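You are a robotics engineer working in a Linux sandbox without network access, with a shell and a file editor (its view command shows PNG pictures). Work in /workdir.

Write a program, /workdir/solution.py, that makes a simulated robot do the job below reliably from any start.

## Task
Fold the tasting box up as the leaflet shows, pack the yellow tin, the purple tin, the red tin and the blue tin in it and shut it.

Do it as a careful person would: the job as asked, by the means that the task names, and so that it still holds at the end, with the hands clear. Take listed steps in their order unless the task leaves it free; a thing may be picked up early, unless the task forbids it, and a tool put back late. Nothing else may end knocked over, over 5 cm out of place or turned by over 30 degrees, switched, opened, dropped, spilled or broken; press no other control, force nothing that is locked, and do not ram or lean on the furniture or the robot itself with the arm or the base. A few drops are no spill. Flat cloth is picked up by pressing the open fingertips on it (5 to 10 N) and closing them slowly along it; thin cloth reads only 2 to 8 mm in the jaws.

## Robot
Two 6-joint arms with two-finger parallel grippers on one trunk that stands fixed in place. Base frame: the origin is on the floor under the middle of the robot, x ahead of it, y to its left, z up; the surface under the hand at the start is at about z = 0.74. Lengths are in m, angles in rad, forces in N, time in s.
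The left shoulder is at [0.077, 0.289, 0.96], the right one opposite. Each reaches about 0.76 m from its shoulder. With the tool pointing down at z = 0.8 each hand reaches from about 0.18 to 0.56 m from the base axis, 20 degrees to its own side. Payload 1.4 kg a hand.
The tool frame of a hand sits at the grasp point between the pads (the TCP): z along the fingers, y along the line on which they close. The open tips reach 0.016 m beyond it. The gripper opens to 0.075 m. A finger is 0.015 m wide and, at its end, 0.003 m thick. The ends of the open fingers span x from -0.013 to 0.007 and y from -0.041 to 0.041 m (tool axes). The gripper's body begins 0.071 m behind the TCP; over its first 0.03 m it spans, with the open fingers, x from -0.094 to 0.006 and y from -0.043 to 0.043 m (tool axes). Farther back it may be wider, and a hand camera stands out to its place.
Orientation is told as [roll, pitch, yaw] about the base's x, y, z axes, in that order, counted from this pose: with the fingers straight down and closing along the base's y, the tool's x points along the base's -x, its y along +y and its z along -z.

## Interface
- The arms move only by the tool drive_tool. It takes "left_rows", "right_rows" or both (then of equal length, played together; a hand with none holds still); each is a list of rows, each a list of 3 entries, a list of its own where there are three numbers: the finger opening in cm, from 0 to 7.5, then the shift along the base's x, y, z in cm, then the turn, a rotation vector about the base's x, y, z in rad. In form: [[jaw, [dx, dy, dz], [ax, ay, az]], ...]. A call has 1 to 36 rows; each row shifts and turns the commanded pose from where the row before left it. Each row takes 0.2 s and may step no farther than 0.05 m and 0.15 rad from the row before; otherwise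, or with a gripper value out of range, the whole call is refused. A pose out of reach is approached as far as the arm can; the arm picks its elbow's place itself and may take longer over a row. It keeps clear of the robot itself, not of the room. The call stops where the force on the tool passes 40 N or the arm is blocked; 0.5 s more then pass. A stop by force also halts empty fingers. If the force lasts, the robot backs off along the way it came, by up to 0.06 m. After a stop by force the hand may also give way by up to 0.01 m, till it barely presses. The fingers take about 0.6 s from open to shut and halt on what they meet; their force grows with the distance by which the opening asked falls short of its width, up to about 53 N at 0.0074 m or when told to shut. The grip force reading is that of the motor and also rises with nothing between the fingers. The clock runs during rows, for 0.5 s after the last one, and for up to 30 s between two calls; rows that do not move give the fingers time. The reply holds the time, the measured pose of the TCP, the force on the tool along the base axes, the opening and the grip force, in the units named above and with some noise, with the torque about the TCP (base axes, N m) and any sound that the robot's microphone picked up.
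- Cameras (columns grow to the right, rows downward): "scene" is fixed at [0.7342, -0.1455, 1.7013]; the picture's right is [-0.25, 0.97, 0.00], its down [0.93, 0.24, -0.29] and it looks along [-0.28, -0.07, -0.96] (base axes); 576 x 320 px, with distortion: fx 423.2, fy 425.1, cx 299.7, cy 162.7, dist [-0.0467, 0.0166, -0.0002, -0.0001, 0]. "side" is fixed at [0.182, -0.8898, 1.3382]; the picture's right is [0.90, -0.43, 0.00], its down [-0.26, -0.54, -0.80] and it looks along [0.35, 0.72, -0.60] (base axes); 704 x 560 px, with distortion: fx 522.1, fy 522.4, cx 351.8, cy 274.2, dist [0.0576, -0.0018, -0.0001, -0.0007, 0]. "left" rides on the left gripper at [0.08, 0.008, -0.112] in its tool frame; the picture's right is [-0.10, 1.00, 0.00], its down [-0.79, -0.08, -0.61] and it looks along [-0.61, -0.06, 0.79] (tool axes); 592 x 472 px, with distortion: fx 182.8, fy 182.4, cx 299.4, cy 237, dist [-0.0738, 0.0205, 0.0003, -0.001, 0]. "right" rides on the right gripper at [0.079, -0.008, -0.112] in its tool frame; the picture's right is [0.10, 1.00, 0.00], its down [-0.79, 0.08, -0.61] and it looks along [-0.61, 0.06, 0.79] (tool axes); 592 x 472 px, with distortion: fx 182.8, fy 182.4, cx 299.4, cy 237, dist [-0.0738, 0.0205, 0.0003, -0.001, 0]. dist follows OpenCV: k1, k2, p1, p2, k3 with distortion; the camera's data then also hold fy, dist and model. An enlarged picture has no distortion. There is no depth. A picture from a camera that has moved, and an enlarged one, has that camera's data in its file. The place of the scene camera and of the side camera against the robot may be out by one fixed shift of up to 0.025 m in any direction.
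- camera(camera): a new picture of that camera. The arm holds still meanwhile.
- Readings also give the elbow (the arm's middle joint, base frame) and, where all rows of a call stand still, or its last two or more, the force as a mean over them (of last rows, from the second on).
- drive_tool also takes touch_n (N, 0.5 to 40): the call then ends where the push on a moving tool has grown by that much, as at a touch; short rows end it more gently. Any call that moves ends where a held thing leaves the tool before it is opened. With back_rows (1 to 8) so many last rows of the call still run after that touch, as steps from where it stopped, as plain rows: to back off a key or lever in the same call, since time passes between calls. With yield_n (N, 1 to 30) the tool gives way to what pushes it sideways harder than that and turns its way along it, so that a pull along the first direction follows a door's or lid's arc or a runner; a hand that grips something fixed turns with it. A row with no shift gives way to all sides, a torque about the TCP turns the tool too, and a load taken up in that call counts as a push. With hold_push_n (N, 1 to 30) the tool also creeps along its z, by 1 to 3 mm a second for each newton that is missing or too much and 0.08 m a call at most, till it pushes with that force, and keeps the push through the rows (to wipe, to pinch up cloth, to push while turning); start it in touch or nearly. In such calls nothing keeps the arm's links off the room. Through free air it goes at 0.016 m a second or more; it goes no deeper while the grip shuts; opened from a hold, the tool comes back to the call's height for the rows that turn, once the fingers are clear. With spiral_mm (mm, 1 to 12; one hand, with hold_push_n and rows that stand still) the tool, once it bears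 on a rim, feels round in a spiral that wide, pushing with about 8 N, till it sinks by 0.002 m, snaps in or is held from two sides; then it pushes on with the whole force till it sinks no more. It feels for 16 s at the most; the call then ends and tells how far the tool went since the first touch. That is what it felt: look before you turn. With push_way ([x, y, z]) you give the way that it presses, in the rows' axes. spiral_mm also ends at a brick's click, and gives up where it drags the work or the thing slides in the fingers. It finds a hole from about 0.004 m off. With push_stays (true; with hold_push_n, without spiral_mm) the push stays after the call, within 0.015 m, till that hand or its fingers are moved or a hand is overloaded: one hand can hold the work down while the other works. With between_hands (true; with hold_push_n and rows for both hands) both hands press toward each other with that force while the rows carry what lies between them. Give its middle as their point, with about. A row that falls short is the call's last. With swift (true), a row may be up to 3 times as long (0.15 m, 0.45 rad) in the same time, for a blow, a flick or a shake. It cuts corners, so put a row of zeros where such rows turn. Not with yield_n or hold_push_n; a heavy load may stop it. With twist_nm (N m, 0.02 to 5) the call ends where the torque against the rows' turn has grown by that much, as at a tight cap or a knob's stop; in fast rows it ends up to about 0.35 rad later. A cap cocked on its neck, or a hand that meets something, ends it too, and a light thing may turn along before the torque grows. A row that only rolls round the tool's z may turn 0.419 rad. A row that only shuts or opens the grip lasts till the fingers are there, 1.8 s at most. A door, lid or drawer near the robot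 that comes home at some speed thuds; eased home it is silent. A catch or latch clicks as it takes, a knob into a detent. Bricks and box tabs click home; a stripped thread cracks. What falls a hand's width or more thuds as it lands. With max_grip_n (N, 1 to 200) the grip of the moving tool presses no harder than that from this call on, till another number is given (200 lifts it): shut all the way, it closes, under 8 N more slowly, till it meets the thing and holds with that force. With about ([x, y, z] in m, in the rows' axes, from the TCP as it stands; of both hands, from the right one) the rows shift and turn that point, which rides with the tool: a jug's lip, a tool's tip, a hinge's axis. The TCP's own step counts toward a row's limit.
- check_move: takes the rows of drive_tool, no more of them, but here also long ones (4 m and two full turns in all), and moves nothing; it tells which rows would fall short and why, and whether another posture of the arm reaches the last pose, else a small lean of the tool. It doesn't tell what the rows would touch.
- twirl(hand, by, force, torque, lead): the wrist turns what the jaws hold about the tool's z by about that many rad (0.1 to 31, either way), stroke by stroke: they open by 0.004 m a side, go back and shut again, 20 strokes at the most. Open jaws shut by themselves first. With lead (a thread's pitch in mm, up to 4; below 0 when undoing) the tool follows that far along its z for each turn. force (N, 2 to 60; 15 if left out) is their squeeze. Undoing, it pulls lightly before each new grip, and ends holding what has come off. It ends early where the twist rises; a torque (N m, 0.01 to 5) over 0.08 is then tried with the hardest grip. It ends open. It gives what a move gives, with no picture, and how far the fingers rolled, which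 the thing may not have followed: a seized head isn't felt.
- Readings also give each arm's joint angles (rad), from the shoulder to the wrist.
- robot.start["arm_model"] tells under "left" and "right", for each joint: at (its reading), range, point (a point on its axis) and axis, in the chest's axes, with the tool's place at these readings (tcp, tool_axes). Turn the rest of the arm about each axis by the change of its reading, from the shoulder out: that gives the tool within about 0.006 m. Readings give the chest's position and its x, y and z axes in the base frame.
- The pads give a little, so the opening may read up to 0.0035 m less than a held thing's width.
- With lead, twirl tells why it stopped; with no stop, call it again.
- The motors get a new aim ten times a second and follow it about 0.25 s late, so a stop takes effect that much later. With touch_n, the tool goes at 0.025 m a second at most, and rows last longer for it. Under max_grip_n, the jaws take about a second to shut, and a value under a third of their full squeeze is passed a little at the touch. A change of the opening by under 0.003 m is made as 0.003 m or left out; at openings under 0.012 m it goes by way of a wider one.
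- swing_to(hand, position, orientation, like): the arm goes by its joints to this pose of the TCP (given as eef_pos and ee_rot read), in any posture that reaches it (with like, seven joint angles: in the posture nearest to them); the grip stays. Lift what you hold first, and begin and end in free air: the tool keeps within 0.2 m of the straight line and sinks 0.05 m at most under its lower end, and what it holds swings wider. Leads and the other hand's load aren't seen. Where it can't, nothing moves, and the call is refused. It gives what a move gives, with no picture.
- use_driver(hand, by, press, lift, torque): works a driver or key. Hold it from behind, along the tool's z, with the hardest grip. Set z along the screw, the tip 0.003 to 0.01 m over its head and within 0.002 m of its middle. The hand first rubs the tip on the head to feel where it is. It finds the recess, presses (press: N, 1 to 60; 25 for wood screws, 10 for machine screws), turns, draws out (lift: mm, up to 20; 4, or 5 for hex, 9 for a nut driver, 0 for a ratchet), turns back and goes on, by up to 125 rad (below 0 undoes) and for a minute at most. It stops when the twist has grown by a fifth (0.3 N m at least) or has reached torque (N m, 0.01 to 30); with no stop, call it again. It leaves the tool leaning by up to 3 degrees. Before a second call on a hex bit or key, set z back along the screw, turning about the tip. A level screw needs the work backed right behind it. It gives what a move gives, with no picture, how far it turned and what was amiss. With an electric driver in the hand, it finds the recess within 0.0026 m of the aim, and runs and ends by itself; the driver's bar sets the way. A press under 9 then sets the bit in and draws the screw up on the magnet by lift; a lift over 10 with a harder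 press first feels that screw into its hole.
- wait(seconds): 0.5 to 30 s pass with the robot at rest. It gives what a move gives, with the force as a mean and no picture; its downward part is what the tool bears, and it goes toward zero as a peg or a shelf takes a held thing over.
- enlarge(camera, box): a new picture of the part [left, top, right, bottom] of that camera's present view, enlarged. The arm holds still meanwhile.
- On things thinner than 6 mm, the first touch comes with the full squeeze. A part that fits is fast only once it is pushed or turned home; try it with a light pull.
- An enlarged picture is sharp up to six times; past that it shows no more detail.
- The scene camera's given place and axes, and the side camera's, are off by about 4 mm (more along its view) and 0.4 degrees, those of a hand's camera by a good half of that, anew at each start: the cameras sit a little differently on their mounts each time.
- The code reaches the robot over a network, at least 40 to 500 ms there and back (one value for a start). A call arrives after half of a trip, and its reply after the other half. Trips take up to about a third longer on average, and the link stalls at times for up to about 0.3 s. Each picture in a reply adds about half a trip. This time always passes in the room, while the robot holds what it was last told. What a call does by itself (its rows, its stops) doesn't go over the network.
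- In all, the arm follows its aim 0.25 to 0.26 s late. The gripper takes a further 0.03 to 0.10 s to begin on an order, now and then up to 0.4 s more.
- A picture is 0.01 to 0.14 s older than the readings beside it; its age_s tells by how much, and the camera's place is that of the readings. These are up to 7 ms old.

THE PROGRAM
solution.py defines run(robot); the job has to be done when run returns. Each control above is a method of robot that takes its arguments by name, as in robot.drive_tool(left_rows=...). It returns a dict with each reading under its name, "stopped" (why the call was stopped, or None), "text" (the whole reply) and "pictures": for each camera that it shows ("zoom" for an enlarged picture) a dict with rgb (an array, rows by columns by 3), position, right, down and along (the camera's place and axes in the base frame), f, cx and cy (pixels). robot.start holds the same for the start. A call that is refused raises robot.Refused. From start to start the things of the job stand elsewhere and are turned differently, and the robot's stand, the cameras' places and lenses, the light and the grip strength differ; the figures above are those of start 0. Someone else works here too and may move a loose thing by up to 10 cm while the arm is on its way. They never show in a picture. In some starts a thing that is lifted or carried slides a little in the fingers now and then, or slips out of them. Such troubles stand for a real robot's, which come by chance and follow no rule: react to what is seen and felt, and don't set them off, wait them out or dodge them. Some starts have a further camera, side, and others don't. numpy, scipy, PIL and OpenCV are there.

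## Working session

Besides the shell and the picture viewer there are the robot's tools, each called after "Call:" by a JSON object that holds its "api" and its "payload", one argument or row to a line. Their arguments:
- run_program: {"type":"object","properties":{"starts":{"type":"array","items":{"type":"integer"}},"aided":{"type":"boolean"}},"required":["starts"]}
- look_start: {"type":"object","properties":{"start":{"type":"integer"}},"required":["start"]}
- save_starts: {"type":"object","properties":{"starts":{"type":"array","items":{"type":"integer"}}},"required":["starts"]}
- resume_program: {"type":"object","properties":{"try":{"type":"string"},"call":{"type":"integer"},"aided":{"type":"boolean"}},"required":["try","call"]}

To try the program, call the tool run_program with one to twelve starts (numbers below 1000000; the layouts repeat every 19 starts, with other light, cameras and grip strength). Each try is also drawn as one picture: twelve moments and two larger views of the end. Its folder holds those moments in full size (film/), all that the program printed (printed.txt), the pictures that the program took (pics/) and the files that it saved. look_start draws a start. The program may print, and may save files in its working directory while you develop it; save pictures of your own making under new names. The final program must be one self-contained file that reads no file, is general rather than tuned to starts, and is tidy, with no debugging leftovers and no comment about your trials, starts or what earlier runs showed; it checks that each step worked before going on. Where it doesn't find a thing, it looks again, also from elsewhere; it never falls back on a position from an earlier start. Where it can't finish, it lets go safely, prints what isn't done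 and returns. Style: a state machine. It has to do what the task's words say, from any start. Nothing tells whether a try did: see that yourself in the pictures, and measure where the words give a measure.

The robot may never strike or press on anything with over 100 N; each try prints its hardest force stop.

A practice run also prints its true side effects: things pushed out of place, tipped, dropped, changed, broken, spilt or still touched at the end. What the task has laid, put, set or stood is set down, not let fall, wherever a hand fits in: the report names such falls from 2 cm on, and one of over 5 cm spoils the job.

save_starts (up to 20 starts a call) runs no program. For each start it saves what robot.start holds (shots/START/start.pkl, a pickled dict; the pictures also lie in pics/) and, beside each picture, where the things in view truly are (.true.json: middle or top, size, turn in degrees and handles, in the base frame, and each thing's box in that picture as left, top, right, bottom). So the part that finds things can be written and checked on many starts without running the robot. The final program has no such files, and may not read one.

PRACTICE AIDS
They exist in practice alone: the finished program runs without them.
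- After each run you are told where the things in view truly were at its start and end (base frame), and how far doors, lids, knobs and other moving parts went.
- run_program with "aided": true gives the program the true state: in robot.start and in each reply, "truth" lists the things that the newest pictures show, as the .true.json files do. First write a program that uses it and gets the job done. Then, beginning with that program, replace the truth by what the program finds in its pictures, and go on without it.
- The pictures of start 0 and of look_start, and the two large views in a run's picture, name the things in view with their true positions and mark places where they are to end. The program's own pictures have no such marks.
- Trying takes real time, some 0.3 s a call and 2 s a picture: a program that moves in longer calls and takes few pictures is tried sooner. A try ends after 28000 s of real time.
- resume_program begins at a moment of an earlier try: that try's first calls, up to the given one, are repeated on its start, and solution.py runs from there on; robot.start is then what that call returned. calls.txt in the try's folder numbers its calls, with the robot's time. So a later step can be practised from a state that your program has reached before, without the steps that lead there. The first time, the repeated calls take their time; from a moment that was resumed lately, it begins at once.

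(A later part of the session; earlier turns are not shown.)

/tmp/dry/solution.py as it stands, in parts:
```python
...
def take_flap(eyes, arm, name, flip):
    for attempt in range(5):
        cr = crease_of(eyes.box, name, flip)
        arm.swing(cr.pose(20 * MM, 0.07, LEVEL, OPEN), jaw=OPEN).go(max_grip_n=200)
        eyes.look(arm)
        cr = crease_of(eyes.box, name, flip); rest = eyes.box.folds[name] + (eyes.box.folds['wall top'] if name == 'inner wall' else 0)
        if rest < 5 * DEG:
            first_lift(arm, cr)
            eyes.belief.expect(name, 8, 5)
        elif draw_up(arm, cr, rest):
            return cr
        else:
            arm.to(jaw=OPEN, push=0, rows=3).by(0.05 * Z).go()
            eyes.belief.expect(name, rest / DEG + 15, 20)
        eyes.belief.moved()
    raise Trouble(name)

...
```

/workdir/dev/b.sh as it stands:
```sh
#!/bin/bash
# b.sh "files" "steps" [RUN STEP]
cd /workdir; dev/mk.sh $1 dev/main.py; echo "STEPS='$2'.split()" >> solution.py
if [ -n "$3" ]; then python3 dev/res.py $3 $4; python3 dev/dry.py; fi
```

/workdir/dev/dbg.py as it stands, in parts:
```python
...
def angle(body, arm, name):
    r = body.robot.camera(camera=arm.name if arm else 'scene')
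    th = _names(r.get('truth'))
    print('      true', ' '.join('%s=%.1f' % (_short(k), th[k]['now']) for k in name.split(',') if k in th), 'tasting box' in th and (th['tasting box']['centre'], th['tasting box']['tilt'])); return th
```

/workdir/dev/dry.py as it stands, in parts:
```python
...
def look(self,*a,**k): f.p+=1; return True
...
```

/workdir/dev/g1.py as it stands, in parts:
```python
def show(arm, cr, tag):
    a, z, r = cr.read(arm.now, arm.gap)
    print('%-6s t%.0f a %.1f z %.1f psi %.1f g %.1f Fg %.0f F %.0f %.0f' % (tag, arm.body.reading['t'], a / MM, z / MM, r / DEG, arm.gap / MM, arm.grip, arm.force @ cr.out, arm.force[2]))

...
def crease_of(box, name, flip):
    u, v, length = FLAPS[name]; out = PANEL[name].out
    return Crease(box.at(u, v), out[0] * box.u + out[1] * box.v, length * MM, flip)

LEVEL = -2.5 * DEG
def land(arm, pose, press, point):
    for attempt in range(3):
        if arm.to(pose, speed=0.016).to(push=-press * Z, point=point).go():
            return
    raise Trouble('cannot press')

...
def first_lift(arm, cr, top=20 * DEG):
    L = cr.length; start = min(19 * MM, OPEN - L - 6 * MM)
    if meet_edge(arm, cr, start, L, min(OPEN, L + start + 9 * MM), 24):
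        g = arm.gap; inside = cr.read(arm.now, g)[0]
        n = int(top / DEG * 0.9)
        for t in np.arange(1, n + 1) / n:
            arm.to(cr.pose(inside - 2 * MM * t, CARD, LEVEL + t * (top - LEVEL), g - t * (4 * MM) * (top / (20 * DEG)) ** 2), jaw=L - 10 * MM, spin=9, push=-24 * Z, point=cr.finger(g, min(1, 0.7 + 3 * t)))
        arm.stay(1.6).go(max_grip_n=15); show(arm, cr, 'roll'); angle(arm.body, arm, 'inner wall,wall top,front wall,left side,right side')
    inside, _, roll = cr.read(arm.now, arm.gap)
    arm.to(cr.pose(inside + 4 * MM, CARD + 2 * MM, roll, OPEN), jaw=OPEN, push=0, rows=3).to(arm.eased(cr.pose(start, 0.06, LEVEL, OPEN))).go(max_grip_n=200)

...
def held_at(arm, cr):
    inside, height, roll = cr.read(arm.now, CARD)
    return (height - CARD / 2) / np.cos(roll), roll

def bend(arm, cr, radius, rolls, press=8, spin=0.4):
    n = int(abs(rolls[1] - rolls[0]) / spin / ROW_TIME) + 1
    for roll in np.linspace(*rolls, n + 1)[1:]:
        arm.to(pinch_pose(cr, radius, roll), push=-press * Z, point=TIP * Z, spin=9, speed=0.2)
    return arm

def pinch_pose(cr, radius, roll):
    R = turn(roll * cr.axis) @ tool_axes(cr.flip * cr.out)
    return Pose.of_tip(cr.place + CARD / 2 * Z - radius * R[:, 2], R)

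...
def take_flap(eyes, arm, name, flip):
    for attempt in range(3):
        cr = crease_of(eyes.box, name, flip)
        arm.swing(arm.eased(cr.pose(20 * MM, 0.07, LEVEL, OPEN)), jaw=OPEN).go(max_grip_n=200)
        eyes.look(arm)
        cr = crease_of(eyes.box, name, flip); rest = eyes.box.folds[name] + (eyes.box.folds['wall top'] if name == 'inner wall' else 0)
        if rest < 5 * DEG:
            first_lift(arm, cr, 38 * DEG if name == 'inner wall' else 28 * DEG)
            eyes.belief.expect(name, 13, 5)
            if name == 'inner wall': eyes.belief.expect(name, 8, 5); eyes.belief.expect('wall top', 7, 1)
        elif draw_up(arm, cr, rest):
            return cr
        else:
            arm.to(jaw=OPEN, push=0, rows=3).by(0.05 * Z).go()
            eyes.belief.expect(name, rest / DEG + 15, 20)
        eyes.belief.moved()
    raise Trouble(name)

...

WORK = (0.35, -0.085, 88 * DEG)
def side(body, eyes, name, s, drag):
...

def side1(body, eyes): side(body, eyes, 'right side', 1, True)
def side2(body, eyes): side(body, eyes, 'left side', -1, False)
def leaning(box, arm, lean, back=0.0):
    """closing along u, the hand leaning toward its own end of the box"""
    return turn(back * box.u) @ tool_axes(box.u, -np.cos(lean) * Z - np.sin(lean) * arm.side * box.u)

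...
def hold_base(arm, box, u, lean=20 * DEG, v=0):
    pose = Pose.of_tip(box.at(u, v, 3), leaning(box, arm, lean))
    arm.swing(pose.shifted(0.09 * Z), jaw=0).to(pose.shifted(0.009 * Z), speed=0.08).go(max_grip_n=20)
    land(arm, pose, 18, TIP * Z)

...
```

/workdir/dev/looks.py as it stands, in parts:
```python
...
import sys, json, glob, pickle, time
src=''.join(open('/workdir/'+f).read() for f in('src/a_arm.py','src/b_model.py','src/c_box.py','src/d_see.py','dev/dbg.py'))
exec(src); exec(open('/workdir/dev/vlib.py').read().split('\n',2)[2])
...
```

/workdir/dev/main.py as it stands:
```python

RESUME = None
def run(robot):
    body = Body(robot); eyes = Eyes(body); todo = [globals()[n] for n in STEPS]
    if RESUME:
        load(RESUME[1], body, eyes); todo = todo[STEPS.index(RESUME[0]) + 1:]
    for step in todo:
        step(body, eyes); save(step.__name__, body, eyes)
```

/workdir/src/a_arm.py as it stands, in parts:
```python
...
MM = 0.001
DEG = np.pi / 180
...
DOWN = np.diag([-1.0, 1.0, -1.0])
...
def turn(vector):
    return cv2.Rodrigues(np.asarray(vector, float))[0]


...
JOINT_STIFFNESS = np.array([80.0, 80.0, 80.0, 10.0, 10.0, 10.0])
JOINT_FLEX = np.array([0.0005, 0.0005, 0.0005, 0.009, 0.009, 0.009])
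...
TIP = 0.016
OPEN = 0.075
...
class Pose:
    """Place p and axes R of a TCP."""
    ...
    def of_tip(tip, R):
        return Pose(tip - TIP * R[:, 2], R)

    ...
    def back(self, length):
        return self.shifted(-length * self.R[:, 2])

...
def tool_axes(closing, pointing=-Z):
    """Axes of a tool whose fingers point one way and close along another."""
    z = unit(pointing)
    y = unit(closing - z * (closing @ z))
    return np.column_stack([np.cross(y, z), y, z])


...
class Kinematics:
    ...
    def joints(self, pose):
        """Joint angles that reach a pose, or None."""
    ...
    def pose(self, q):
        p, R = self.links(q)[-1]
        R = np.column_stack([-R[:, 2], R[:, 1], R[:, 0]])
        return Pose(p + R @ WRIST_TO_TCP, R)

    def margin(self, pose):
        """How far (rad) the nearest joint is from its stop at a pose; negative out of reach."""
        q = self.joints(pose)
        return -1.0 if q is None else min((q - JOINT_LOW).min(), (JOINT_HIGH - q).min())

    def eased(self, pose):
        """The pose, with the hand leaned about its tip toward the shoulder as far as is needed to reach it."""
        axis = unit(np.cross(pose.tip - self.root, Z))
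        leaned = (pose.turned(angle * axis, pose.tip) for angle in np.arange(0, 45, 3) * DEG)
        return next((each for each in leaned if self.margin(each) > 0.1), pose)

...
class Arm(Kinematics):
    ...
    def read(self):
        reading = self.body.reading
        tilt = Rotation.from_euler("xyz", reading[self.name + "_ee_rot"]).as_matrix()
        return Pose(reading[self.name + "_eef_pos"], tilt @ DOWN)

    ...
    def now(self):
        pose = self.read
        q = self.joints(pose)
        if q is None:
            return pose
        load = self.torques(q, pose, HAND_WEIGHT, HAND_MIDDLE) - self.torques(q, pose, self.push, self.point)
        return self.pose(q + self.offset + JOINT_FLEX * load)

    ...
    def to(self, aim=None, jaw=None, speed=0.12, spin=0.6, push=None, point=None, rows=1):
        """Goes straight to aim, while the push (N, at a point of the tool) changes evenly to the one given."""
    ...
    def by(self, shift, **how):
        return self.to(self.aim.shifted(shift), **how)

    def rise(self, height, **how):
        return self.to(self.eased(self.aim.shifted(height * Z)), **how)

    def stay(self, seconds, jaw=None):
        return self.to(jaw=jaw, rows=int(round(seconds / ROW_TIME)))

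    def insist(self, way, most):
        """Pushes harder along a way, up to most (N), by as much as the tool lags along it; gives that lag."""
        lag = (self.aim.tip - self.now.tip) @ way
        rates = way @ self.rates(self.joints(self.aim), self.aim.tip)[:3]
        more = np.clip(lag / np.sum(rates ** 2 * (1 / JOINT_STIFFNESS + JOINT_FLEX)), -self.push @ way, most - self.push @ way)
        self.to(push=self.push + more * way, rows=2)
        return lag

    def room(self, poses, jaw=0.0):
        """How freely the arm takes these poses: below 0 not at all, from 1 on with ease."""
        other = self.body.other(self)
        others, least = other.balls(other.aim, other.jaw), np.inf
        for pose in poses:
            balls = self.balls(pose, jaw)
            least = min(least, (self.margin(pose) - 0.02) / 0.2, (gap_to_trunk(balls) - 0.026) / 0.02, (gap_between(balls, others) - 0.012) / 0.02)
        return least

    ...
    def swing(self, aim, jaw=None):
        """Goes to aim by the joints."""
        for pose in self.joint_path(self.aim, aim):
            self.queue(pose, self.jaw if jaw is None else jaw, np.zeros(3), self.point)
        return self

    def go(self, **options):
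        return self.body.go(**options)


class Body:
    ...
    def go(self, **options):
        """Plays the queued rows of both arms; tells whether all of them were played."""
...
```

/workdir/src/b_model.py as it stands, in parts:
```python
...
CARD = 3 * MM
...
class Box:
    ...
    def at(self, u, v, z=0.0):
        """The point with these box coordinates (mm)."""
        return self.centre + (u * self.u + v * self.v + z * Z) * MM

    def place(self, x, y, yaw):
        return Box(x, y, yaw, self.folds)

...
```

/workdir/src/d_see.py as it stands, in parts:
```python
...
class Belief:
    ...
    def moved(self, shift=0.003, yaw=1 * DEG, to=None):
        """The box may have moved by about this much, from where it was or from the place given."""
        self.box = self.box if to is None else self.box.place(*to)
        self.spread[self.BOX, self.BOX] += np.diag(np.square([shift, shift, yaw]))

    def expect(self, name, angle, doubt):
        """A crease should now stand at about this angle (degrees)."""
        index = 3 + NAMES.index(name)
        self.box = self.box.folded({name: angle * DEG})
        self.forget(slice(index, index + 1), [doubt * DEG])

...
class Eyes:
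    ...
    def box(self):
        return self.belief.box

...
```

Call:
{"api": "resume_program", "payload": {
  "try": "034_start7",
  "call": 125,
  "aided": true
}}

```text
start 7: the program crashed; ended at 321 s after 38 calls; force stops 0; side effects: none; picture: runs/035_start7/film.png
truly, at the start (base frame, m): tasting box middle [0.398, -0.071, 0.741], turned 160.0 degrees; tin middle [0.63, 0.222, 0.756], turned 114.0 degrees; tasting box inside top [0.397, -0.072, 0.743], turned 160.0 degrees; tin middle [0.432, 0.213, 0.756], turned -101.0 degrees; tin middle [0.398, 0.382, 0.756], turned 32.0 degrees; tin middle [0.54, 0.317, 0.756], turned -172.0 degrees; tasting box right side middle [0.297, -0.034, 0.741], turned to -0.0 degrees (shut 90.0, open 0.0); tasting box right back ear middle [0.261, -0.134, 0.741], turned to 0.0 degrees (shut 90.0, open 0.0); tasting box right front ear middle [0.334, 0.067, 0.741], turned to -0.0 degrees (shut 90.0, open 0.0); tasting box back wall middle [0.361, -0.171, 0.741], turned to -0.0 degrees (shut 90.0, open 0.0); tasting box front wall middle [0.434, 0.03, 0.741], turned to -0.0 degrees (shut 90.0, open 0.0); tasting box right lid wing middle [0.235, -0.237, 0.741], turned to 0.0 degrees (shut 90.0, open 0.0); tasting box wall top middle [0.444, 0.056, 0.741], turned to -0.0 degrees (shut 90.0, open 0.0); tasting box inner wall middle [0.453, 0.083, 0.741], turned to -0.0 degrees (shut 90.0, open 0.0); tasting box lid middle [0.327, -0.267, 0.741], turned to -0.0 degrees (shut 90.0, open 0.0); tasting box left side middle [0.498, -0.107, 0.741], turned to -0.0 degrees (shut 90.0, open 0.0)
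truly, at the end (base frame, m): tasting box middle [0.362, -0.106, 0.742], turned -180.0 degrees; tin middle [0.63, 0.222, 0.756], turned 114.0 degrees; tasting box inside top [0.362, -0.108, 0.743], turned -180.0 degrees; tin middle [0.432, 0.213, 0.756], turned -101.0 degrees; tin middle [0.398, 0.382, 0.756], turned 32.0 degrees; tin middle [0.54, 0.317, 0.756], turned -172.0 degrees; tasting box inner wall middle [0.362, 0.051, 0.757], turned to 36.0 degrees (shut 90.0, open 0.0); tasting box wall top middle [0.362, 0.029, 0.742], turned to 3.0 degrees (shut 90.0, open 0.0); tasting box front wall middle [0.362, 0.001, 0.742], turned to -0.0 degrees (shut 90.0, open 0.0); tasting box right front ear middle [0.304, -0.02, 0.771], turned to 74.2 degrees (shut 90.0, open 0.0); tasting box left front ear middle [0.419, -0.021, 0.77], turned to 75.2 degrees (shut 90.0, open 0.0); tasting box right side middle [0.276, -0.106, 0.766], turned to 79.5 degrees (shut 90.0, open 0.0); tasting box left side middle [0.447, -0.106, 0.766], turned to 82.7 degrees (shut 90.0, open 0.0); tasting box right back ear middle [0.303, -0.192, 0.771], turned to 73.6 degrees (shut 90.0, open 0.0); tasting box left back ear middle [0.421, -0.194, 0.77], turned to 70.7 degrees (shut 90.0, open 0.0); tasting box back wall middle [0.362, -0.213, 0.742], turned to -0.0 degrees (shut 90.0, open 0.0)
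truly, parts that move: tasting box right side turns from 90 (shut) to 0 (open) degrees: -0 at the start, -0 to 138 on the way, 79.5 at the end; tasting box right back ear turns from 90 (shut) to 0 (open) degrees: 0 at the start, -4.7 to 131 on the way, 73.6 at the end; tasting box right front ear turns from 90 (shut) to 0 (open) degrees: -0 at the start, -4.5 to 131.8 on the way, 74.2 at the end; tasting box back wall turns from 90 (shut) to 0 (open) degrees: -0 at the start, -0.1 to 2 on the way, -0 at the end; tasting box front wall turns from 90 (shut) to 0 (open) degrees: -0 at the start, -1 to 1 on the way, -0 at the end; tasting box right lid wing turns from 90 (shut) to 0 (open) degrees: 0 at the start, 0 to 0 on the way, 0 at the end; tasting box wall top turns from 90 (shut) to 0 (open) degrees: -0 at the start, -0 to 5.6 on the way, 3 at the end; tasting box inner wall turns from 90 (shut) to 0 (open) degrees: -0 at the start, -0 to 58 on the way, 36 at the end
  look20 r q0.83 0.354 -0.089 91 err -7 2 -0 tilt 0 ls=90~1/83 lfe=99~1/76
down   t267 a 14.1 z 2.4 psi -2.2 g 74.5 Fg 0 F -8 25
close  t268 a 11.2 z 3.0 psi -2.2 g 68.3 Fg 5 F 1 26
roll   t279 a -7.3 z 4.4 psi 38.6 g 44.3 Fg 11 F 4 23
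      true iw=36.1 wt=4.9 fw=-0.1 ls=85.0 rs=79.5 ([0.361, -0.089, 0.741], 0)
  look21 r q0.97 0.353 -0.088 90 err -8 3 0 tilt 0 wt=7~1/0 iw=8~2/15
down   t287 a 4.8 z 2.7 psi -3.6 g 66.7 Fg 0 F -1 15
close  t288 a -3.5 z 2.6 psi -2.2 g 56.7 Fg 0 F 5 13
close  t289 a -3.1 z 2.0 psi -2.6 g 52.4 Fg 0 F 2 14
close  t290 a -3.0 z 2.0 psi -2.4 g 49.4 Fg 0 F 2 15
close  t291 a -2.8 z 2.2 psi -2.6 g 47.5 Fg 11 F 3 15
STOP t301 stopped in row 3 (right hand): the held thing left the tool; the commanded pose is now the measured one ['stopped in row 3 (right hand): the held thing left the tool; the commanded pose is now the measured one']
lost   t301 a -9.5 z 33.5 psi 24.7 g 10.8 Fg 0 F 1 -0
  look22 r q0.92 0.353 -0.097 90 err -8 5 0 tilt 0 iw=40~2/36
down   t310 a 8.2 z 4.5 psi -4.9 g 57.8 Fg 0 F 1 15
close  t311 a 3.3 z 0.6 psi -2.9 g 51.6 Fg 0 F 1 14
close  t312 a 2.4 z 0.9 psi -2.9 g 48.3 Fg 0 F 1 11
close  t314 a 1.8 z 0.4 psi -3.3 g 44.8 Fg 2 F -1 13
close  t315 a 1.3 z 0.5 psi -3.1 g 41.8 Fg 1 F 4 14
close  t316 a 0.6 z 0.8 psi -3.1 g 38.1 Fg 0 F 5 13
close  t317 a -0.9 z 0.6 psi -2.8 g 34.6 Fg 3 F 3 14
STOP t319 stopped in row 3 (right hand): the held thing left the tool; the commanded pose is now the measured one ['stopped in row 3 (right hand): the held thing left the tool; the commanded pose is now the measured one']
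lost   t319 a -6.4 z 2.8 psi 2.4 g 29.7 Fg 1 F 1 1
Traceback (most recent call last):
  File "solution.py", line 1138, in run
    step(body, eyes); save(step.__name__, body, eyes)
    ~~~~^^^^^^^^^^^^
  File "solution.py", line 1124, in prefold
    cr = take_flap(eyes, R, name, 1); radius, roll = held_at(R, cr)
  File "solution.py", line 1038, in take_flap
    raise Trouble(name)
<run_path>.Trouble: inner wall
```

```bash
cd /workdir && python3 - <<'E'
s=open('src/a_arm.py').read()
s=s.replace('''    def room(self, poses, jaw=0.0):''','''    def shortfall(self, most):
        """The further push (N, this much at most) that would take the soft arm's tip to where it aims."""
        rates = self.rates(self.joints(self.aim), self.aim.tip)[:3]
        more = np.linalg.solve(rates * (1 / JOINT_STIFFNESS + JOINT_FLEX) @ rates.T, self.aim.tip - self.now.tip)
        return more * min(1, most / (np.linalg.norm(more) + 1e-9))

    def room(self, poses, jaw=0.0):''')
open('src/a_arm.py','w').write(s)
E
cat > dev/g2.py <<'E'

def say(body, tag, arm, box=None):
    extra = [l for l in body.reading['text'].split('\n') if 'sound' in l or 'click' in l or 'heard' in l]
    A = np.eye(3) if box is None else np.array([box.u, box.v, Z])
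    print('%-7s t%.0f g %.1f Fg %.0f' % (tag, body.reading['t'], arm.gap / MM, arm.grip), 'push', np.round(A @ arm.push, 1), 'F', np.round(A @ arm.force), 'off', np.round(A @ (arm.now.tip - arm.aim.tip) * 1000), *extra)

def lift_inner(body, eyes):
    L, R = body.arms
    L.swing(Pose([0.26, 0.26, 0.92], DOWN), jaw=0); R.to(push=0).to(R.aim.back(0.05)).by(0.05 * Z).go()
    name = 'inner wall'
    cr = crease_of(eyes.box, name, 1)
    R.swing(R.eased(cr.pose(20 * MM, 0.07, LEVEL, OPEN)), jaw=OPEN).go(max_grip_n=200); eyes.look(R)
    first_lift(R, crease_of(eyes.box, name, 1), 38 * DEG)
    eyes.belief.expect(name, 15, 5); eyes.belief.moved(); eyes.look(R)
    hold_base(R, eyes.box, -30, 35 * DEG)

def astride(box, inner, tilt, gap):
    """The pose of the left hand with its inner fingertip at (u, z in mm), leaning outward by tilt."""
    R = tool_axes(box.u, -np.cos(tilt) * Z - np.sin(tilt) * box.u)
    return Pose.of_tip(box.at(inner[0], 0, inner[1]) + R[:, 1] * gap / 2, R)

FRONT = 'front wall,wall top,inner wall,left front ear,right front ear,left side,right side'
def front(body, eyes):
    L, R = body.arms
    L.swing(astride(eyes.box, (190, 60), 50 * DEG, 0), jaw=0).go(max_grip_n=200); eyes.look(L); box = eyes.box
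    R.to(push=-25 * Z)
    L.to(astride(box, (200, 12), 55 * DEG, 0), speed=0.08).go()
    land(L, astride(box, (198, 1), 55 * DEG, 0), 2, TIP * Z); say(body, 'down', L, box)
    L.to(astride(box, (172, 2), 55 * DEG, 0), speed=0.04).go(); say(body, 'under', L, box); angle(body, L, FRONT)
    more = np.zeros(3)
    for inner, tilt, gap, push in [((160, 38), 55, 0, (-0.7, 0.8)), ((135, 66), 55, 25, (-2, 0.5)), ((101, 80), 55, 50, (-2.7, -0.9)), ((72, 79), 55, 50, (-3, -2.3)),
                                   ((46, 65), 40, 49, (-4, -4)), ((44, 52), 24, 43, (-5, -5)), ((46, 39), 8, 38, (-5, -5)), ((59, 24), 0, 24, (-5, -3))]:
        L.to(astride(box, inner, tilt * DEG, gap * MM), jaw=gap * MM, push=push[0] * box.u + push[1] * Z + more, speed=0.04, spin=0.35).go(); say(body, 'sweep', L, box)
        more = more + 0.7 * L.shortfall(3); angle(body, L, FRONT)
    L.to(astride(box, (73, 20), 0, 10 * MM), jaw=0, push=-3 * box.u, rows=8).go(max_grip_n=35); say(body, 'shut', L, box); angle(body, L, FRONT)
    L.stay(2).go(); say(body, 'shut', L, box)
    L.to(push=0, jaw=0.03, rows=4).go(max_grip_n=200); say(body, 'open', L, box)
    L.to(L.aim.back(0.05)).to(Pose.of_tip(box.at(130, 0, 110), leaning(box, L, 15 * DEG))).go()
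    for n in FRONT.split(','): eyes.belief.expect(n, 90, 3)
    eyes.look(L); angle(body, L, FRONT)
E
dev/b.sh "dev/g1.py dev/g2.py" "begin side1 side2 ears1 ears2 lift_inner front" 034 ears2
```

```text
/workdir/runs/034_start7 257.1
124 257.1 s drive_tool
125 257.3 s camera
SAVED lift_inner t283.9
under   t290 g 3.0 Fg 10 push [ 0.  0. -2.] F [-1.  1. -1.] off [ 0.  0. -0.]
sweep   t292 g 3.0 Fg 10 push [-0.7 -0.   0.8] F [-1.  1. -1.] off [ 0.  0. -0.]
sweep   t293 g 25.0 Fg 10 push [-2.  -0.   0.5] F [-1.  1. -1.] off [ 0.  0. -0.]
sweep   t294 g 50.0 Fg 10 push [-2.7 -0.  -0.9] F [-1.  1. -1.] off [0. 0. 0.]
sweep   t296 g 50.0 Fg 10 push [-3.  -0.  -2.3] F [-1.  1. -1.] off [-0.  0.  0.]
sweep   t297 g 49.0 Fg 10 push [-4. -0. -4.] F [-1.  1. -1.] off [-0.  0.  0.]
sweep   t298 g 43.0 Fg 10 push [-5. -0. -5.] F [-1.  1. -1.] off [-0. -0.  0.]
sweep   t300 g 38.0 Fg 10 push [-5. -0. -5.] F [-1.  1. -1.] off [-0. -0.  0.]
sweep   t300 g 24.0 Fg 10 push [-5. -0. -3.] F [-1.  1. -1.] off [0. 0. 0.]
shut    t303 g 3.0 Fg 10 push [-3. -0.  0.] F [-1.  1. -1.] off [ 0.  0. -0.]
shut    t305 g 3.0 Fg 10 push [-3. -0.  0.] F [-1.  1. -1.] off [ 0.  0. -0.]
open    t306 g 30.0 Fg 10 push [0. 0. 0.] F [-1.  1. -1.] off [ 0.  0. -0.]
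SAVED front t308.1

dry: calls 26 pics 16 t 308
```

Call:
{"api": "resume_program", "payload": {
  "try": "034_start7",
  "call": 125,
  "aided": true
}}

```text
start 7: the program ran to its end; ended at 323 s after 43 calls; force stops 0; side effects: tasting box is still touched; tasting box left back ear is still touched; picture: runs/036_start7/film.png
truly, at the start (base frame, m): tasting box middle [0.398, -0.071, 0.741], turned 160.0 degrees; tin middle [0.63, 0.222, 0.756], turned 114.0 degrees; tasting box inside top [0.397, -0.072, 0.743], turned 160.0 degrees; tin middle [0.432, 0.213, 0.756], turned -101.0 degrees; tin middle [0.398, 0.382, 0.756], turned 32.0 degrees; tin middle [0.54, 0.317, 0.756], turned -172.0 degrees; tasting box right side middle [0.297, -0.034, 0.741], turned to -0.0 degrees (shut 90.0, open 0.0); tasting box right back ear middle [0.261, -0.134, 0.741], turned to 0.0 degrees (shut 90.0, open 0.0); tasting box right front ear middle [0.334, 0.067, 0.741], turned to -0.0 degrees (shut 90.0, open 0.0); tasting box back wall middle [0.361, -0.171, 0.741], turned to -0.0 degrees (shut 90.0, open 0.0); tasting box front wall middle [0.434, 0.03, 0.741], turned to -0.0 degrees (shut 90.0, open 0.0); tasting box right lid wing middle [0.235, -0.237, 0.741], turned to 0.0 degrees (shut 90.0, open 0.0); tasting box wall top middle [0.444, 0.056, 0.741], turned to -0.0 degrees (shut 90.0, open 0.0); tasting box inner wall middle [0.453, 0.083, 0.741], turned to -0.0 degrees (shut 90.0, open 0.0); tasting box lid middle [0.327, -0.267, 0.741], turned to -0.0 degrees (shut 90.0, open 0.0); tasting box left side middle [0.498, -0.107, 0.741], turned to -0.0 degrees (shut 90.0, open 0.0)
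truly, at the end (base frame, m): tasting box middle [0.363, -0.092, 0.741], turned -180.0 degrees; tin middle [0.63, 0.222, 0.756], turned 114.0 degrees; tasting box inside top [0.363, -0.094, 0.743], turned -180.0 degrees; tin middle [0.441, 0.22, 0.756], turned -103.0 degrees; tin middle [0.398, 0.382, 0.756], turned 32.0 degrees; tin middle [0.54, 0.317, 0.756], turned -172.0 degrees; tasting box back wall middle [0.363, -0.199, 0.741], turned to 0.0 degrees (shut 90.0, open 0.0); tasting box left back ear middle [0.426, -0.183, 0.771], turned to 62.7 degrees (shut 90.0, open 0.0); tasting box right back ear middle [0.303, -0.178, 0.771], turned to 73.9 degrees (shut 90.0, open 0.0); tasting box left side middle [0.45, -0.092, 0.766], turned to 77.0 degrees (shut 90.0, open 0.0); tasting box right side middle [0.277, -0.092, 0.766], turned to 79.5 degrees (shut 90.0, open 0.0); tasting box inner wall middle [0.362, 0.069, 0.751], turned to 21.7 degrees (shut 90.0, open 0.0); tasting box right front ear middle [0.304, -0.006, 0.771], turned to 74.5 degrees (shut 90.0, open 0.0); tasting box wall top middle [0.362, 0.043, 0.742], turned to 0.4 degrees (shut 90.0, open 0.0); tasting box left front ear middle [0.422, -0.006, 0.772], turned to 75.5 degrees (shut 90.0, open 0.0); tasting box front wall middle [0.362, 0.015, 0.741], turned to -0.0 degrees (shut 90.0, open 0.0)
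truly, parts that move: tasting box right side turns from 90 (shut) to 0 (open) degrees: -0 at the start, -0 to 79.5 on the way, 79.5 at the end; tasting box right back ear turns from 90 (shut) to 0 (open) degrees: 0 at the start, 0 to 74 on the way, 73.9 at the end; tasting box right front ear turns from 90 (shut) to 0 (open) degrees: -0 at the start, -0 to 74.7 on the way, 74.5 at the end; tasting box back wall turns from 90 (shut) to 0 (open) degrees: -0 at the start, -0 to 0.7 on the way, 0 at the end; tasting box front wall turns from 90 (shut) to 0 (open) degrees: -0 at the start, -0.1 to 0.4 on the way, -0 at the end; tasting box right lid wing turns from 90 (shut) to 0 (open) degrees: 0 at the start, 0 to 0 on the way, 0 at the end; tasting box wall top turns from 90 (shut) to 0 (open) degrees: -0 at the start, -1.1 to 10.9 on the way, 0.4 at the end; tasting box inner wall turns from 90 (shut) to 0 (open) degrees: -0 at the start, -0 to 35.3 on the way, 21.7 at the end
a -6.1 z 4.1 psi 38.5 g 44.0 Fg 13 F 4 22
      true iw=35.3 wt=5.6 fw=-0.1 ls=85.6 rs=79.5 ([0.362, -0.089, 0.741], 0)
  look21 r q0.97 0.353 -0.088 90 err -8 3 -1 tilt 0 iw=15~2/15
SAVED lift_inner t289.3
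  look22 l q0.93 0.353 -0.088 90 err -9 3 0 tilt 0 ls=84~1/77 lbe=73~1/63
down    t296 g 0.0 Fg 42 push [ 0.  0. -2.] F [ 1.  2. 10.] off [-4. -6. 14.]
under   t297 g 0.0 Fg 41 push [ 0.  0. -2.] F [12.  5. 14.] off [10. -5.  6.]
      true fw=0.1 wt=-1.1 iw=8.9 lfe=75.5 rfe=74.5 ls=76.9 rs=79.5 ([0.362, -0.092, 0.741], 0)
sweep   t299 g 0.0 Fg 41 push [-0.7 -0.   0.8] F [5. 1. 0.] off [ 9. -6. -2.]
      true fw=0.4 wt=10.9 iw=31.4 lfe=75.5 rfe=74.5 ls=76.9 rs=79.5 ([0.362, -0.092, 0.741], 0)
sweep   t301 g 25.1 Fg 0 push [-4.   0.2 -0.2] F [0. 2. 0.] off [-8.  2.  7.]
      true fw=-0.0 wt=0.4 iw=21.7 lfe=75.5 rfe=74.5 ls=77.0 rs=79.5 ([0.362, -0.092, 0.741], 0)
sweep   t303 g 50.0 Fg 0 push [-2.6 -0.  -1.8] F [1. 1. 0.] off [-2.  2. -1.]
      true fw=-0.0 wt=0.4 iw=21.7 lfe=75.5 rfe=74.5 ls=77.0 rs=79.5 ([0.362, -0.092, 0.741], 0)
sweep   t305 g 50.0 Fg 0 push [-1.7 -0.1 -2.5] F [0. 1. 0.] off [ 1.  3. -6.]
      true fw=-0.0 wt=0.4 iw=21.7 lfe=75.5 rfe=74.5 ls=77.0 rs=79.5 ([0.363, -0.092, 0.741], 0)
sweep   t306 g 50.0 Fg 0 push [-2.  -0.3 -3.1] F [1. 2. 1.] off [-1.  1. -4.]
      true fw=-0.0 wt=0.4 iw=21.7 lfe=75.5 rfe=74.5 ls=77.0 rs=79.5 ([0.363, -0.092, 0.741], 0)
sweep   t308 g 42.9 Fg 0 push [-1.8 -0.2 -2.6] F [2. 2. 0.] off [-3. -1. -2.]
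      true fw=-0.0 wt=0.4 iw=21.7 lfe=75.5 rfe=74.5 ls=77.0 rs=79.5 ([0.363, -0.092, 0.741], 0)
sweep   t310 g 38.1 Fg 0 push [-0.9 -0.1 -1.5] F [3. 3. 0.] off [-4. -0. -1.]
      true fw=-0.0 wt=0.4 iw=21.7 lfe=75.5 rfe=74.5 ls=77.0 rs=79.5 ([0.363, -0.092, 0.741], 0)
sweep   t312 g 24.0 Fg 0 push [-0.4 -0.1  1. ] F [3. 1. 0.] off [-5. -1.  5.]
      true fw=-0.0 wt=0.4 iw=21.7 lfe=75.5 rfe=74.5 ls=77.0 rs=79.5 ([0.363, -0.092, 0.741], 0)
shut    t314 g 0.0 Fg 0 push [-3. -0.  0.] F [ 2.  1. -0.] off [-20.  -4.   2.]
      true fw=-0.0 wt=0.4 iw=21.7 lfe=75.5 rfe=74.5 ls=77.0 rs=79.5 ([0.363, -0.092, 0.741], 0)
shut    t318 g 0.0 Fg 0 push [-3. -0.  0.] F [-1. -1. -1.] off [-20.  -4.   2.]
open    t319 g 30.0 Fg 0 push [0. 0. 0.] F [-3. -3. -1.] off [-3.  1. -1.]
  look23 l q0.55 0.351 -0.088 90 err -12 4 0 tilt 0 fw=91~1/-0 wt=90~3/0 iw=90~3/22 rs=91~1/80 rfe=90~3/74 ls=90~2/77 lfe=90~3/76
      true fw=-0.0 wt=0.4 iw=21.7 lfe=75.5 rfe=74.5 ls=77.0 rs=79.5 ([0.363, -0.092, 0.741], 0)
SAVED front t320.9
```

```bash
cd /workdir && python3 - <<'E'
s=open('dev/g2.py').read()
s=s.replace("hold_base(R, eyes.box, -30, 35 * DEG)","hold_base(R, eyes.box, -30, 20 * DEG, 15)")
s=s.replace("(190, 60), 50 * DEG","(190, 60), 38 * DEG").replace("(200, 12), 55 * DEG","(200, 12), 36 * DEG").replace("(198, 1), 55 * DEG","(198, 1), 36 * DEG")
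s=s.replace("L.to(astride(box, (172, 2), 55 * DEG, 0), speed=0.04)","L.to(astride(box, (180, 2), 36 * DEG, 0), push=-1 * Z - box.u, speed=0.04)")
s=s.replace("[((160, 38), 55, 0, (-0.7, 0.8)), ((135, 66), 55, 25, (-2, 0.5))","[((165, 14), 40, 0, (-1.5, 0.5)), ((150, 36), 48, 0, (-1.5, 0.8)), ((128, 62), 55, 25, (-2, 0.5))")
open('dev/g2.py','w').write(s)
E
dev/b.sh "dev/g1.py dev/g2.py" "begin side1 side2 ears1 ears2 lift_inner front" 034 ears2 | grep -v "^sweep\|^shut"
```

```text
/workdir/runs/034_start7 257.1
124 257.1 s drive_tool
125 257.3 s camera
SAVED lift_inner t283.9
under   t290 g 3.0 Fg 10 push [-1. -0. -1.] F [-1.  1. -1.] off [ 0.  0. -0.]
open    t307 g 30.0 Fg 10 push [0. 0. 0.] F [-1.  1. -1.] off [ 0.  0. -0.]
SAVED front t308.2

dry: calls 27 pics 17 t 308
```

Call:
{"api": "resume_program", "payload": {
  "try": "034_start7",
  "call": 125,
  "aided": true
}}

```text
start 7: the program ran to its end; ended at 323 s after 45 calls; force stops 0; side effects: tasting box is still touched; picture: runs/037_start7/film.png
truly, at the start (base frame, m): tasting box middle [0.398, -0.071, 0.741], turned 160.0 degrees; tin middle [0.63, 0.222, 0.756], turned 114.0 degrees; tasting box inside top [0.397, -0.072, 0.743], turned 160.0 degrees; tin middle [0.432, 0.213, 0.756], turned -101.0 degrees; tin middle [0.398, 0.382, 0.756], turned 32.0 degrees; tin middle [0.54, 0.317, 0.756], turned -172.0 degrees; tasting box right side middle [0.297, -0.034, 0.741], turned to -0.0 degrees (shut 90.0, open 0.0); tasting box right back ear middle [0.261, -0.134, 0.741], turned to 0.0 degrees (shut 90.0, open 0.0); tasting box right front ear middle [0.334, 0.067, 0.741], turned to -0.0 degrees (shut 90.0, open 0.0); tasting box back wall middle [0.361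, -0.171, 0.741], turned to -0.0 degrees (shut 90.0, open 0.0); tasting box front wall middle [0.434, 0.03, 0.741], turned to -0.0 degrees (shut 90.0, open 0.0); tasting box right lid wing middle [0.235, -0.237, 0.741], turned to 0.0 degrees (shut 90.0, open 0.0); tasting box wall top middle [0.444, 0.056, 0.741], turned to -0.0 degrees (shut 90.0, open 0.0); tasting box inner wall middle [0.453, 0.083, 0.741], turned to -0.0 degrees (shut 90.0, open 0.0); tasting box lid middle [0.327, -0.267, 0.741], turned to -0.0 degrees (shut 90.0, open 0.0); tasting box left side middle [0.498, -0.107, 0.741], turned to -0.0 degrees (shut 90.0, open 0.0)
truly, at the end (base frame, m): tasting box middle [0.361, -0.091, 0.741], turned -180.0 degrees; tin middle [0.63, 0.222, 0.756], turned 114.0 degrees; tasting box inside top [0.361, -0.092, 0.743], turned -180.0 degrees; tin middle [0.432, 0.213, 0.756], turned -101.0 degrees; tin middle [0.398, 0.382, 0.756], turned 32.0 degrees; tin middle [0.54, 0.317, 0.756], turned -172.0 degrees; tasting box inner wall middle [0.361, 0.019, 0.813], turned to 22.3 degrees (shut 90.0, open 0.0); tasting box right back ear middle [0.3, -0.177, 0.772], turned to 73.9 degrees (shut 90.0, open 0.0); tasting box back wall middle [0.362, -0.197, 0.741], turned to 0.0 degrees (shut 90.0, open 0.0); tasting box right side middle [0.274, -0.091, 0.766], turned to 76.7 degrees (shut 90.0, open 0.0); tasting box wall top middle [0.361, 0.021, 0.786], turned to 20.0 degrees (shut 90.0, open 0.0); tasting box left back ear middle [0.423, -0.178, 0.772], turned to 70.7 degrees (shut 90.0, open 0.0); tasting box front wall middle [0.361, 0.006, 0.762], turned to 54.6 degrees (shut 90.0, open 0.0); tasting box left side middle [0.448, -0.09, 0.766], turned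 to 77.0 degrees (shut 90.0, open 0.0); tasting box right front ear middle [0.301, -0.007, 0.772], turned to 78.4 degrees (shut 90.0, open 0.0); tasting box left front ear middle [0.42, -0.006, 0.772], turned to 78.5 degrees (shut 90.0, open 0.0)
truly, parts that move: tasting box right side turns from 90 (shut) to 0 (open) degrees: -0 at the start, -0 to 79.5 on the way, 76.7 at the end; tasting box right back ear turns from 90 (shut) to 0 (open) degrees: 0 at the start, 0 to 74 on the way, 73.9 at the end; tasting box right front ear turns from 90 (shut) to 0 (open) degrees: -0 at the start, -0 to 125.1 on the way, 78.4 at the end; tasting box back wall turns from 90 (shut) to 0 (open) degrees: -0 at the start, -0 to 0.7 on the way, 0 at the end; tasting box front wall turns from 90 (shut) to 0 (open) degrees: -0 at the start, -0.1 to 96.9 on the way, 54.6 at the end; tasting box right lid wing turns from 90 (shut) to 0 (open) degrees: 0 at the start, 0 to 0 on the way, 0 at the end; tasting box wall top turns from 90 (shut) to 0 (open) degrees: -0 at the start, -0 to 37.7 on the way, 20 at the end; tasting box inner wall turns from 90 (shut) to 0 (open) degrees: -0 at the start, -0 to 42.3 on the way, 22.3 at the end
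0 iw=16~2/15
SAVED lift_inner t289.2
  look22 l q0.91 0.353 -0.088 90 err -8 2 0 tilt 0 
down    t295 g 0.0 Fg 41 push [ 0.  0. -2.] F [ 2. -2.  2.] off [-0.  2. -0.]
under   t296 g 0.0 Fg 41 push [-1.  0. -1.] F [3. 2. 1.] off [ 2.  3. -0.]
      true fw=-0.0 wt=0.1 iw=15.1 lfe=75.6 rfe=74.6 ls=82.8 rs=79.5 ([0.361, -0.09, 0.741], 0)
sweep   t298 g 0.0 Fg 41 push [-1.5  0.   0.5] F [ 7. -1.  2.] off [15.  3. -9.]
      true fw=-0.0 wt=1.8 iw=17.1 lfe=75.6 rfe=74.6 ls=82.8 rs=79.5 ([0.361, -0.09, 0.741], 0)
sweep   t300 g 0.0 Fg 41 push [-3.6 -0.1  0.6] F [ 3.  0. -2.] off [-1.  0. -0.]
      true fw=16.8 wt=11.4 iw=28.9 lfe=75.6 rfe=74.6 ls=82.8 rs=79.5 ([0.361, -0.09, 0.741], 0)
sweep   t302 g 24.8 Fg 0 push [-3.7 -0.1  0.6] F [ 2. -2. -3.] off [-2. -0.  2.]
      true fw=47.9 wt=8.4 iw=23.9 lfe=78.0 rfe=76.3 ls=79.8 rs=77.7 ([0.361, -0.09, 0.741], 0)
sweep   t303 g 49.7 Fg 0 push [-3.6 -0.  -0.8] F [2. 2. 0.] off [-4.  2. -0.]
      true fw=69.4 wt=8.4 iw=23.9 lfe=83.8 rfe=82.9 ls=77.3 rs=74.7 ([0.361, -0.09, 0.741], 0)
sweep   t305 g 50.0 Fg 0 push [-2.1 -0.1 -1.4] F [1. 0. 1.] off [-1.  2.  1.]
      true fw=88.4 wt=8.4 iw=23.9 lfe=89.2 rfe=89.1 ls=77.2 rs=74.6 ([0.361, -0.09, 0.741], 0)
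sweep   t307 g 49.7 Fg 0 push [-2.8 -0.4 -3.1] F [6. 3. 4.] off [2. 2. 1.]
      true fw=95.6 wt=30.2 iw=35.5 lfe=117.9 rfe=112.6 ls=75.9 rs=74.0 ([0.361, -0.09, 0.741], 0)
sweep   t309 g 42.4 Fg 0 push [-4.6 -0.6 -4.9] F [8. 4. 7.] off [ 1.  2. 12.]
      true fw=96.3 wt=32.1 iw=36.4 lfe=116.5 rfe=114.7 ls=73.7 rs=74.7 ([0.361, -0.09, 0.741], 0)
sweep   t311 g 37.0 Fg 0 push [-5.5 -0.8 -6.8] F [11.  4. 12.] off [-2.  2. 24.]
      true fw=96.4 wt=33.0 iw=38.1 lfe=117.8 rfe=116.2 ls=74.4 rs=75.3 ([0.361, -0.091, 0.741], 0)
sweep   t312 g 23.5 Fg 0 push [-6.  -1.  -6.8] F [11.  5. 18.] off [-15.   2.  36.]
      true fw=96.8 wt=34.6 iw=39.9 lfe=120.3 rfe=124.3 ls=75.7 rs=75.2 ([0.361, -0.091, 0.741], 0)
shut    t315 g 0.0 Fg 12 push [-3.  0.  0.] F [ 1. -0. 12.] off [-31.  -0.  40.]
      true fw=96.4 wt=36.7 iw=40.7 lfe=123.6 rfe=123.3 ls=76.1 rs=76.2 ([0.361, -0.091, 0.741], 0)
shut    t318 g 0.0 Fg 13 push [-3.  0.  0.] F [ 1.  0. 11.] off [-31.  -0.  39.]
open    t320 g 29.4 Fg 0 push [0. 0. 0.] F [-4. -0. 11.] off [-44.  -2.  42.]
  look23 l q0.71 0.349 -0.063 90 err -12 28 0 tilt 0 fw=94~1/55 wt=90~3/20 iw=90~3/22 rfe=90~3/78 ls=86~2/77 lfe=90~3/79
      true fw=54.6 wt=20.0 iw=22.3 lfe=78.5 rfe=78.4 ls=77.0 rs=76.7 ([0.361, -0.091, 0.741], 0)
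SAVED front t321.4
```

```bash
cd /workdir && python3 - <<'E'
s=open('dev/g1.py').read()
s=s.replace("""; angle(arm.body, arm, 'inner wall,wall top,front wall,left side,right side')""","")
s=s.replace("first_lift(arm, cr, 38 * DEG if name == 'inner wall' else 28 * DEG)","first_lift(arm, cr, next((r for r in np.arange(36, 20, -2) * DEG if arm.margin(cr.pose(5 * MM, CARD, r, 0.055)) > 0.06), 20 * DEG))")
s=s.replace("eyes.belief.expect(name, 13, 5)","eyes.belief.expect(name, 15, 7)")
s=s.replace("for attempt in range(3):\n        cr = crease_of","for attempt in range(5):\n        cr = crease_of")
a=s.index("WORK = ("); b=s.index("def side1")
s=s[:a]+'''def folded_pose(cr, radius, angle, most):
    """The pose and opening with the outer fingertip on the flap at this angle and the hand rolled by most at the most."""
    roll = min(angle - 90 * DEG, most); skew = angle - 90 * DEG - roll
    gap = (cr.length - radius) * np.sin(skew) + CARD * np.cos(skew)
    R = turn(roll * cr.axis) @ tool_axes(cr.flip * cr.out)
    outer = cr.place + CARD / 2 * Z + turn(angle * cr.axis) @ (radius * cr.out - CARD / 2 * Z)
    return Pose.of_tip(outer - R[:, 1] * cr.flip * gap / 2, R), gap

def folded_angle(arm, cr):
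    pose = arm.now; outer = pose.tip + pose.R[:, 1] * cr.flip * arm.gap / 2 - cr.place - CARD / 2 * Z
    return outer[2]

def fold_over(arm, cr, radius, start, top, press=13):
    most = next((r for r in np.arange(40, 20, -2) * DEG if arm.margin(folded_pose(cr, radius, top, r)[0]) > 0.08), 20 * DEG)
    angles = np.linspace(start, top, int((top - start) / (3.5 * DEG)) + 2)[1:]
    for a in angles:
        pose, gap = folded_pose(cr, radius, a, most)
        arm.to(pose, jaw=gap - 2.5 * MM if gap > 5.5 * MM else 0, push=-press * Z, point=TIP * Z, spin=9, speed=0.2)
    arm.stay(0.4).go(max_grip_n=16); show(arm, cr, 'over'); angle(arm.body, arm, 'left side,right side')
    for k in range(2):
        print('   lag', arm.insist(-Z, 22) / MM, arm.push); arm.stay(1.6).go()
    show(arm, cr, 'over'); angle(arm.body, arm, 'left side,right side')
    for a in np.linspace(top, 88 * DEG, 12)[1:]:
        pose, gap = folded_pose(cr, radius, a, most)
        arm.to(pose, jaw=0.012, push=-(1 + (press - 1) * max(0, a - 95 * DEG) / (top - 95 * DEG)) * Z, spin=9, speed=0.2)
    arm.to(jaw=0.04, push=0, rows=3).rise(0.05).go(max_grip_n=200)

WORK = (0.35, -0.085, 88 * DEG)
def side(body, eyes, name, s, drag):
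    R = body.right
    cr = take_flap(eyes, R, name, s); radius, roll = held_at(R, cr); print('   radius', radius / MM)
    if drag:
        bend(R, cr, radius, (roll, 0), 3).go(max_grip_n=35)
        eyes.belief.moved(0.005, 3 * DEG, WORK); height = cr.place[2]; cr = crease_of(eyes.box, name, s); cr.place[2] = height; roll = 0
        R.to(pinch_pose(cr, radius, 0), push=0, speed=0.06, spin=0.25).go(); show(R, cr, 'drag')
    fold_over(R, cr, radius, 90 * DEG + roll, 156 * DEG)
    eyes.belief.moved(0.008, 3 * DEG); eyes.belief.expect(name, 92, 10)
    for e in ('front', 'back'): eyes.belief.expect(name.replace('side', e + ' ear'), -4, 3)
    R.swing(crease_of(eyes.box, name, s).pose(80 * MM, 0.10, 0, 0.04)).go(); eyes.look(R)

'''+s[b:]
open('dev/g1.py','w').write(s)
E
dev/b.sh "dev/g1.py dev/g2.py" "begin side1 side2"
```

```text
(no output)
```

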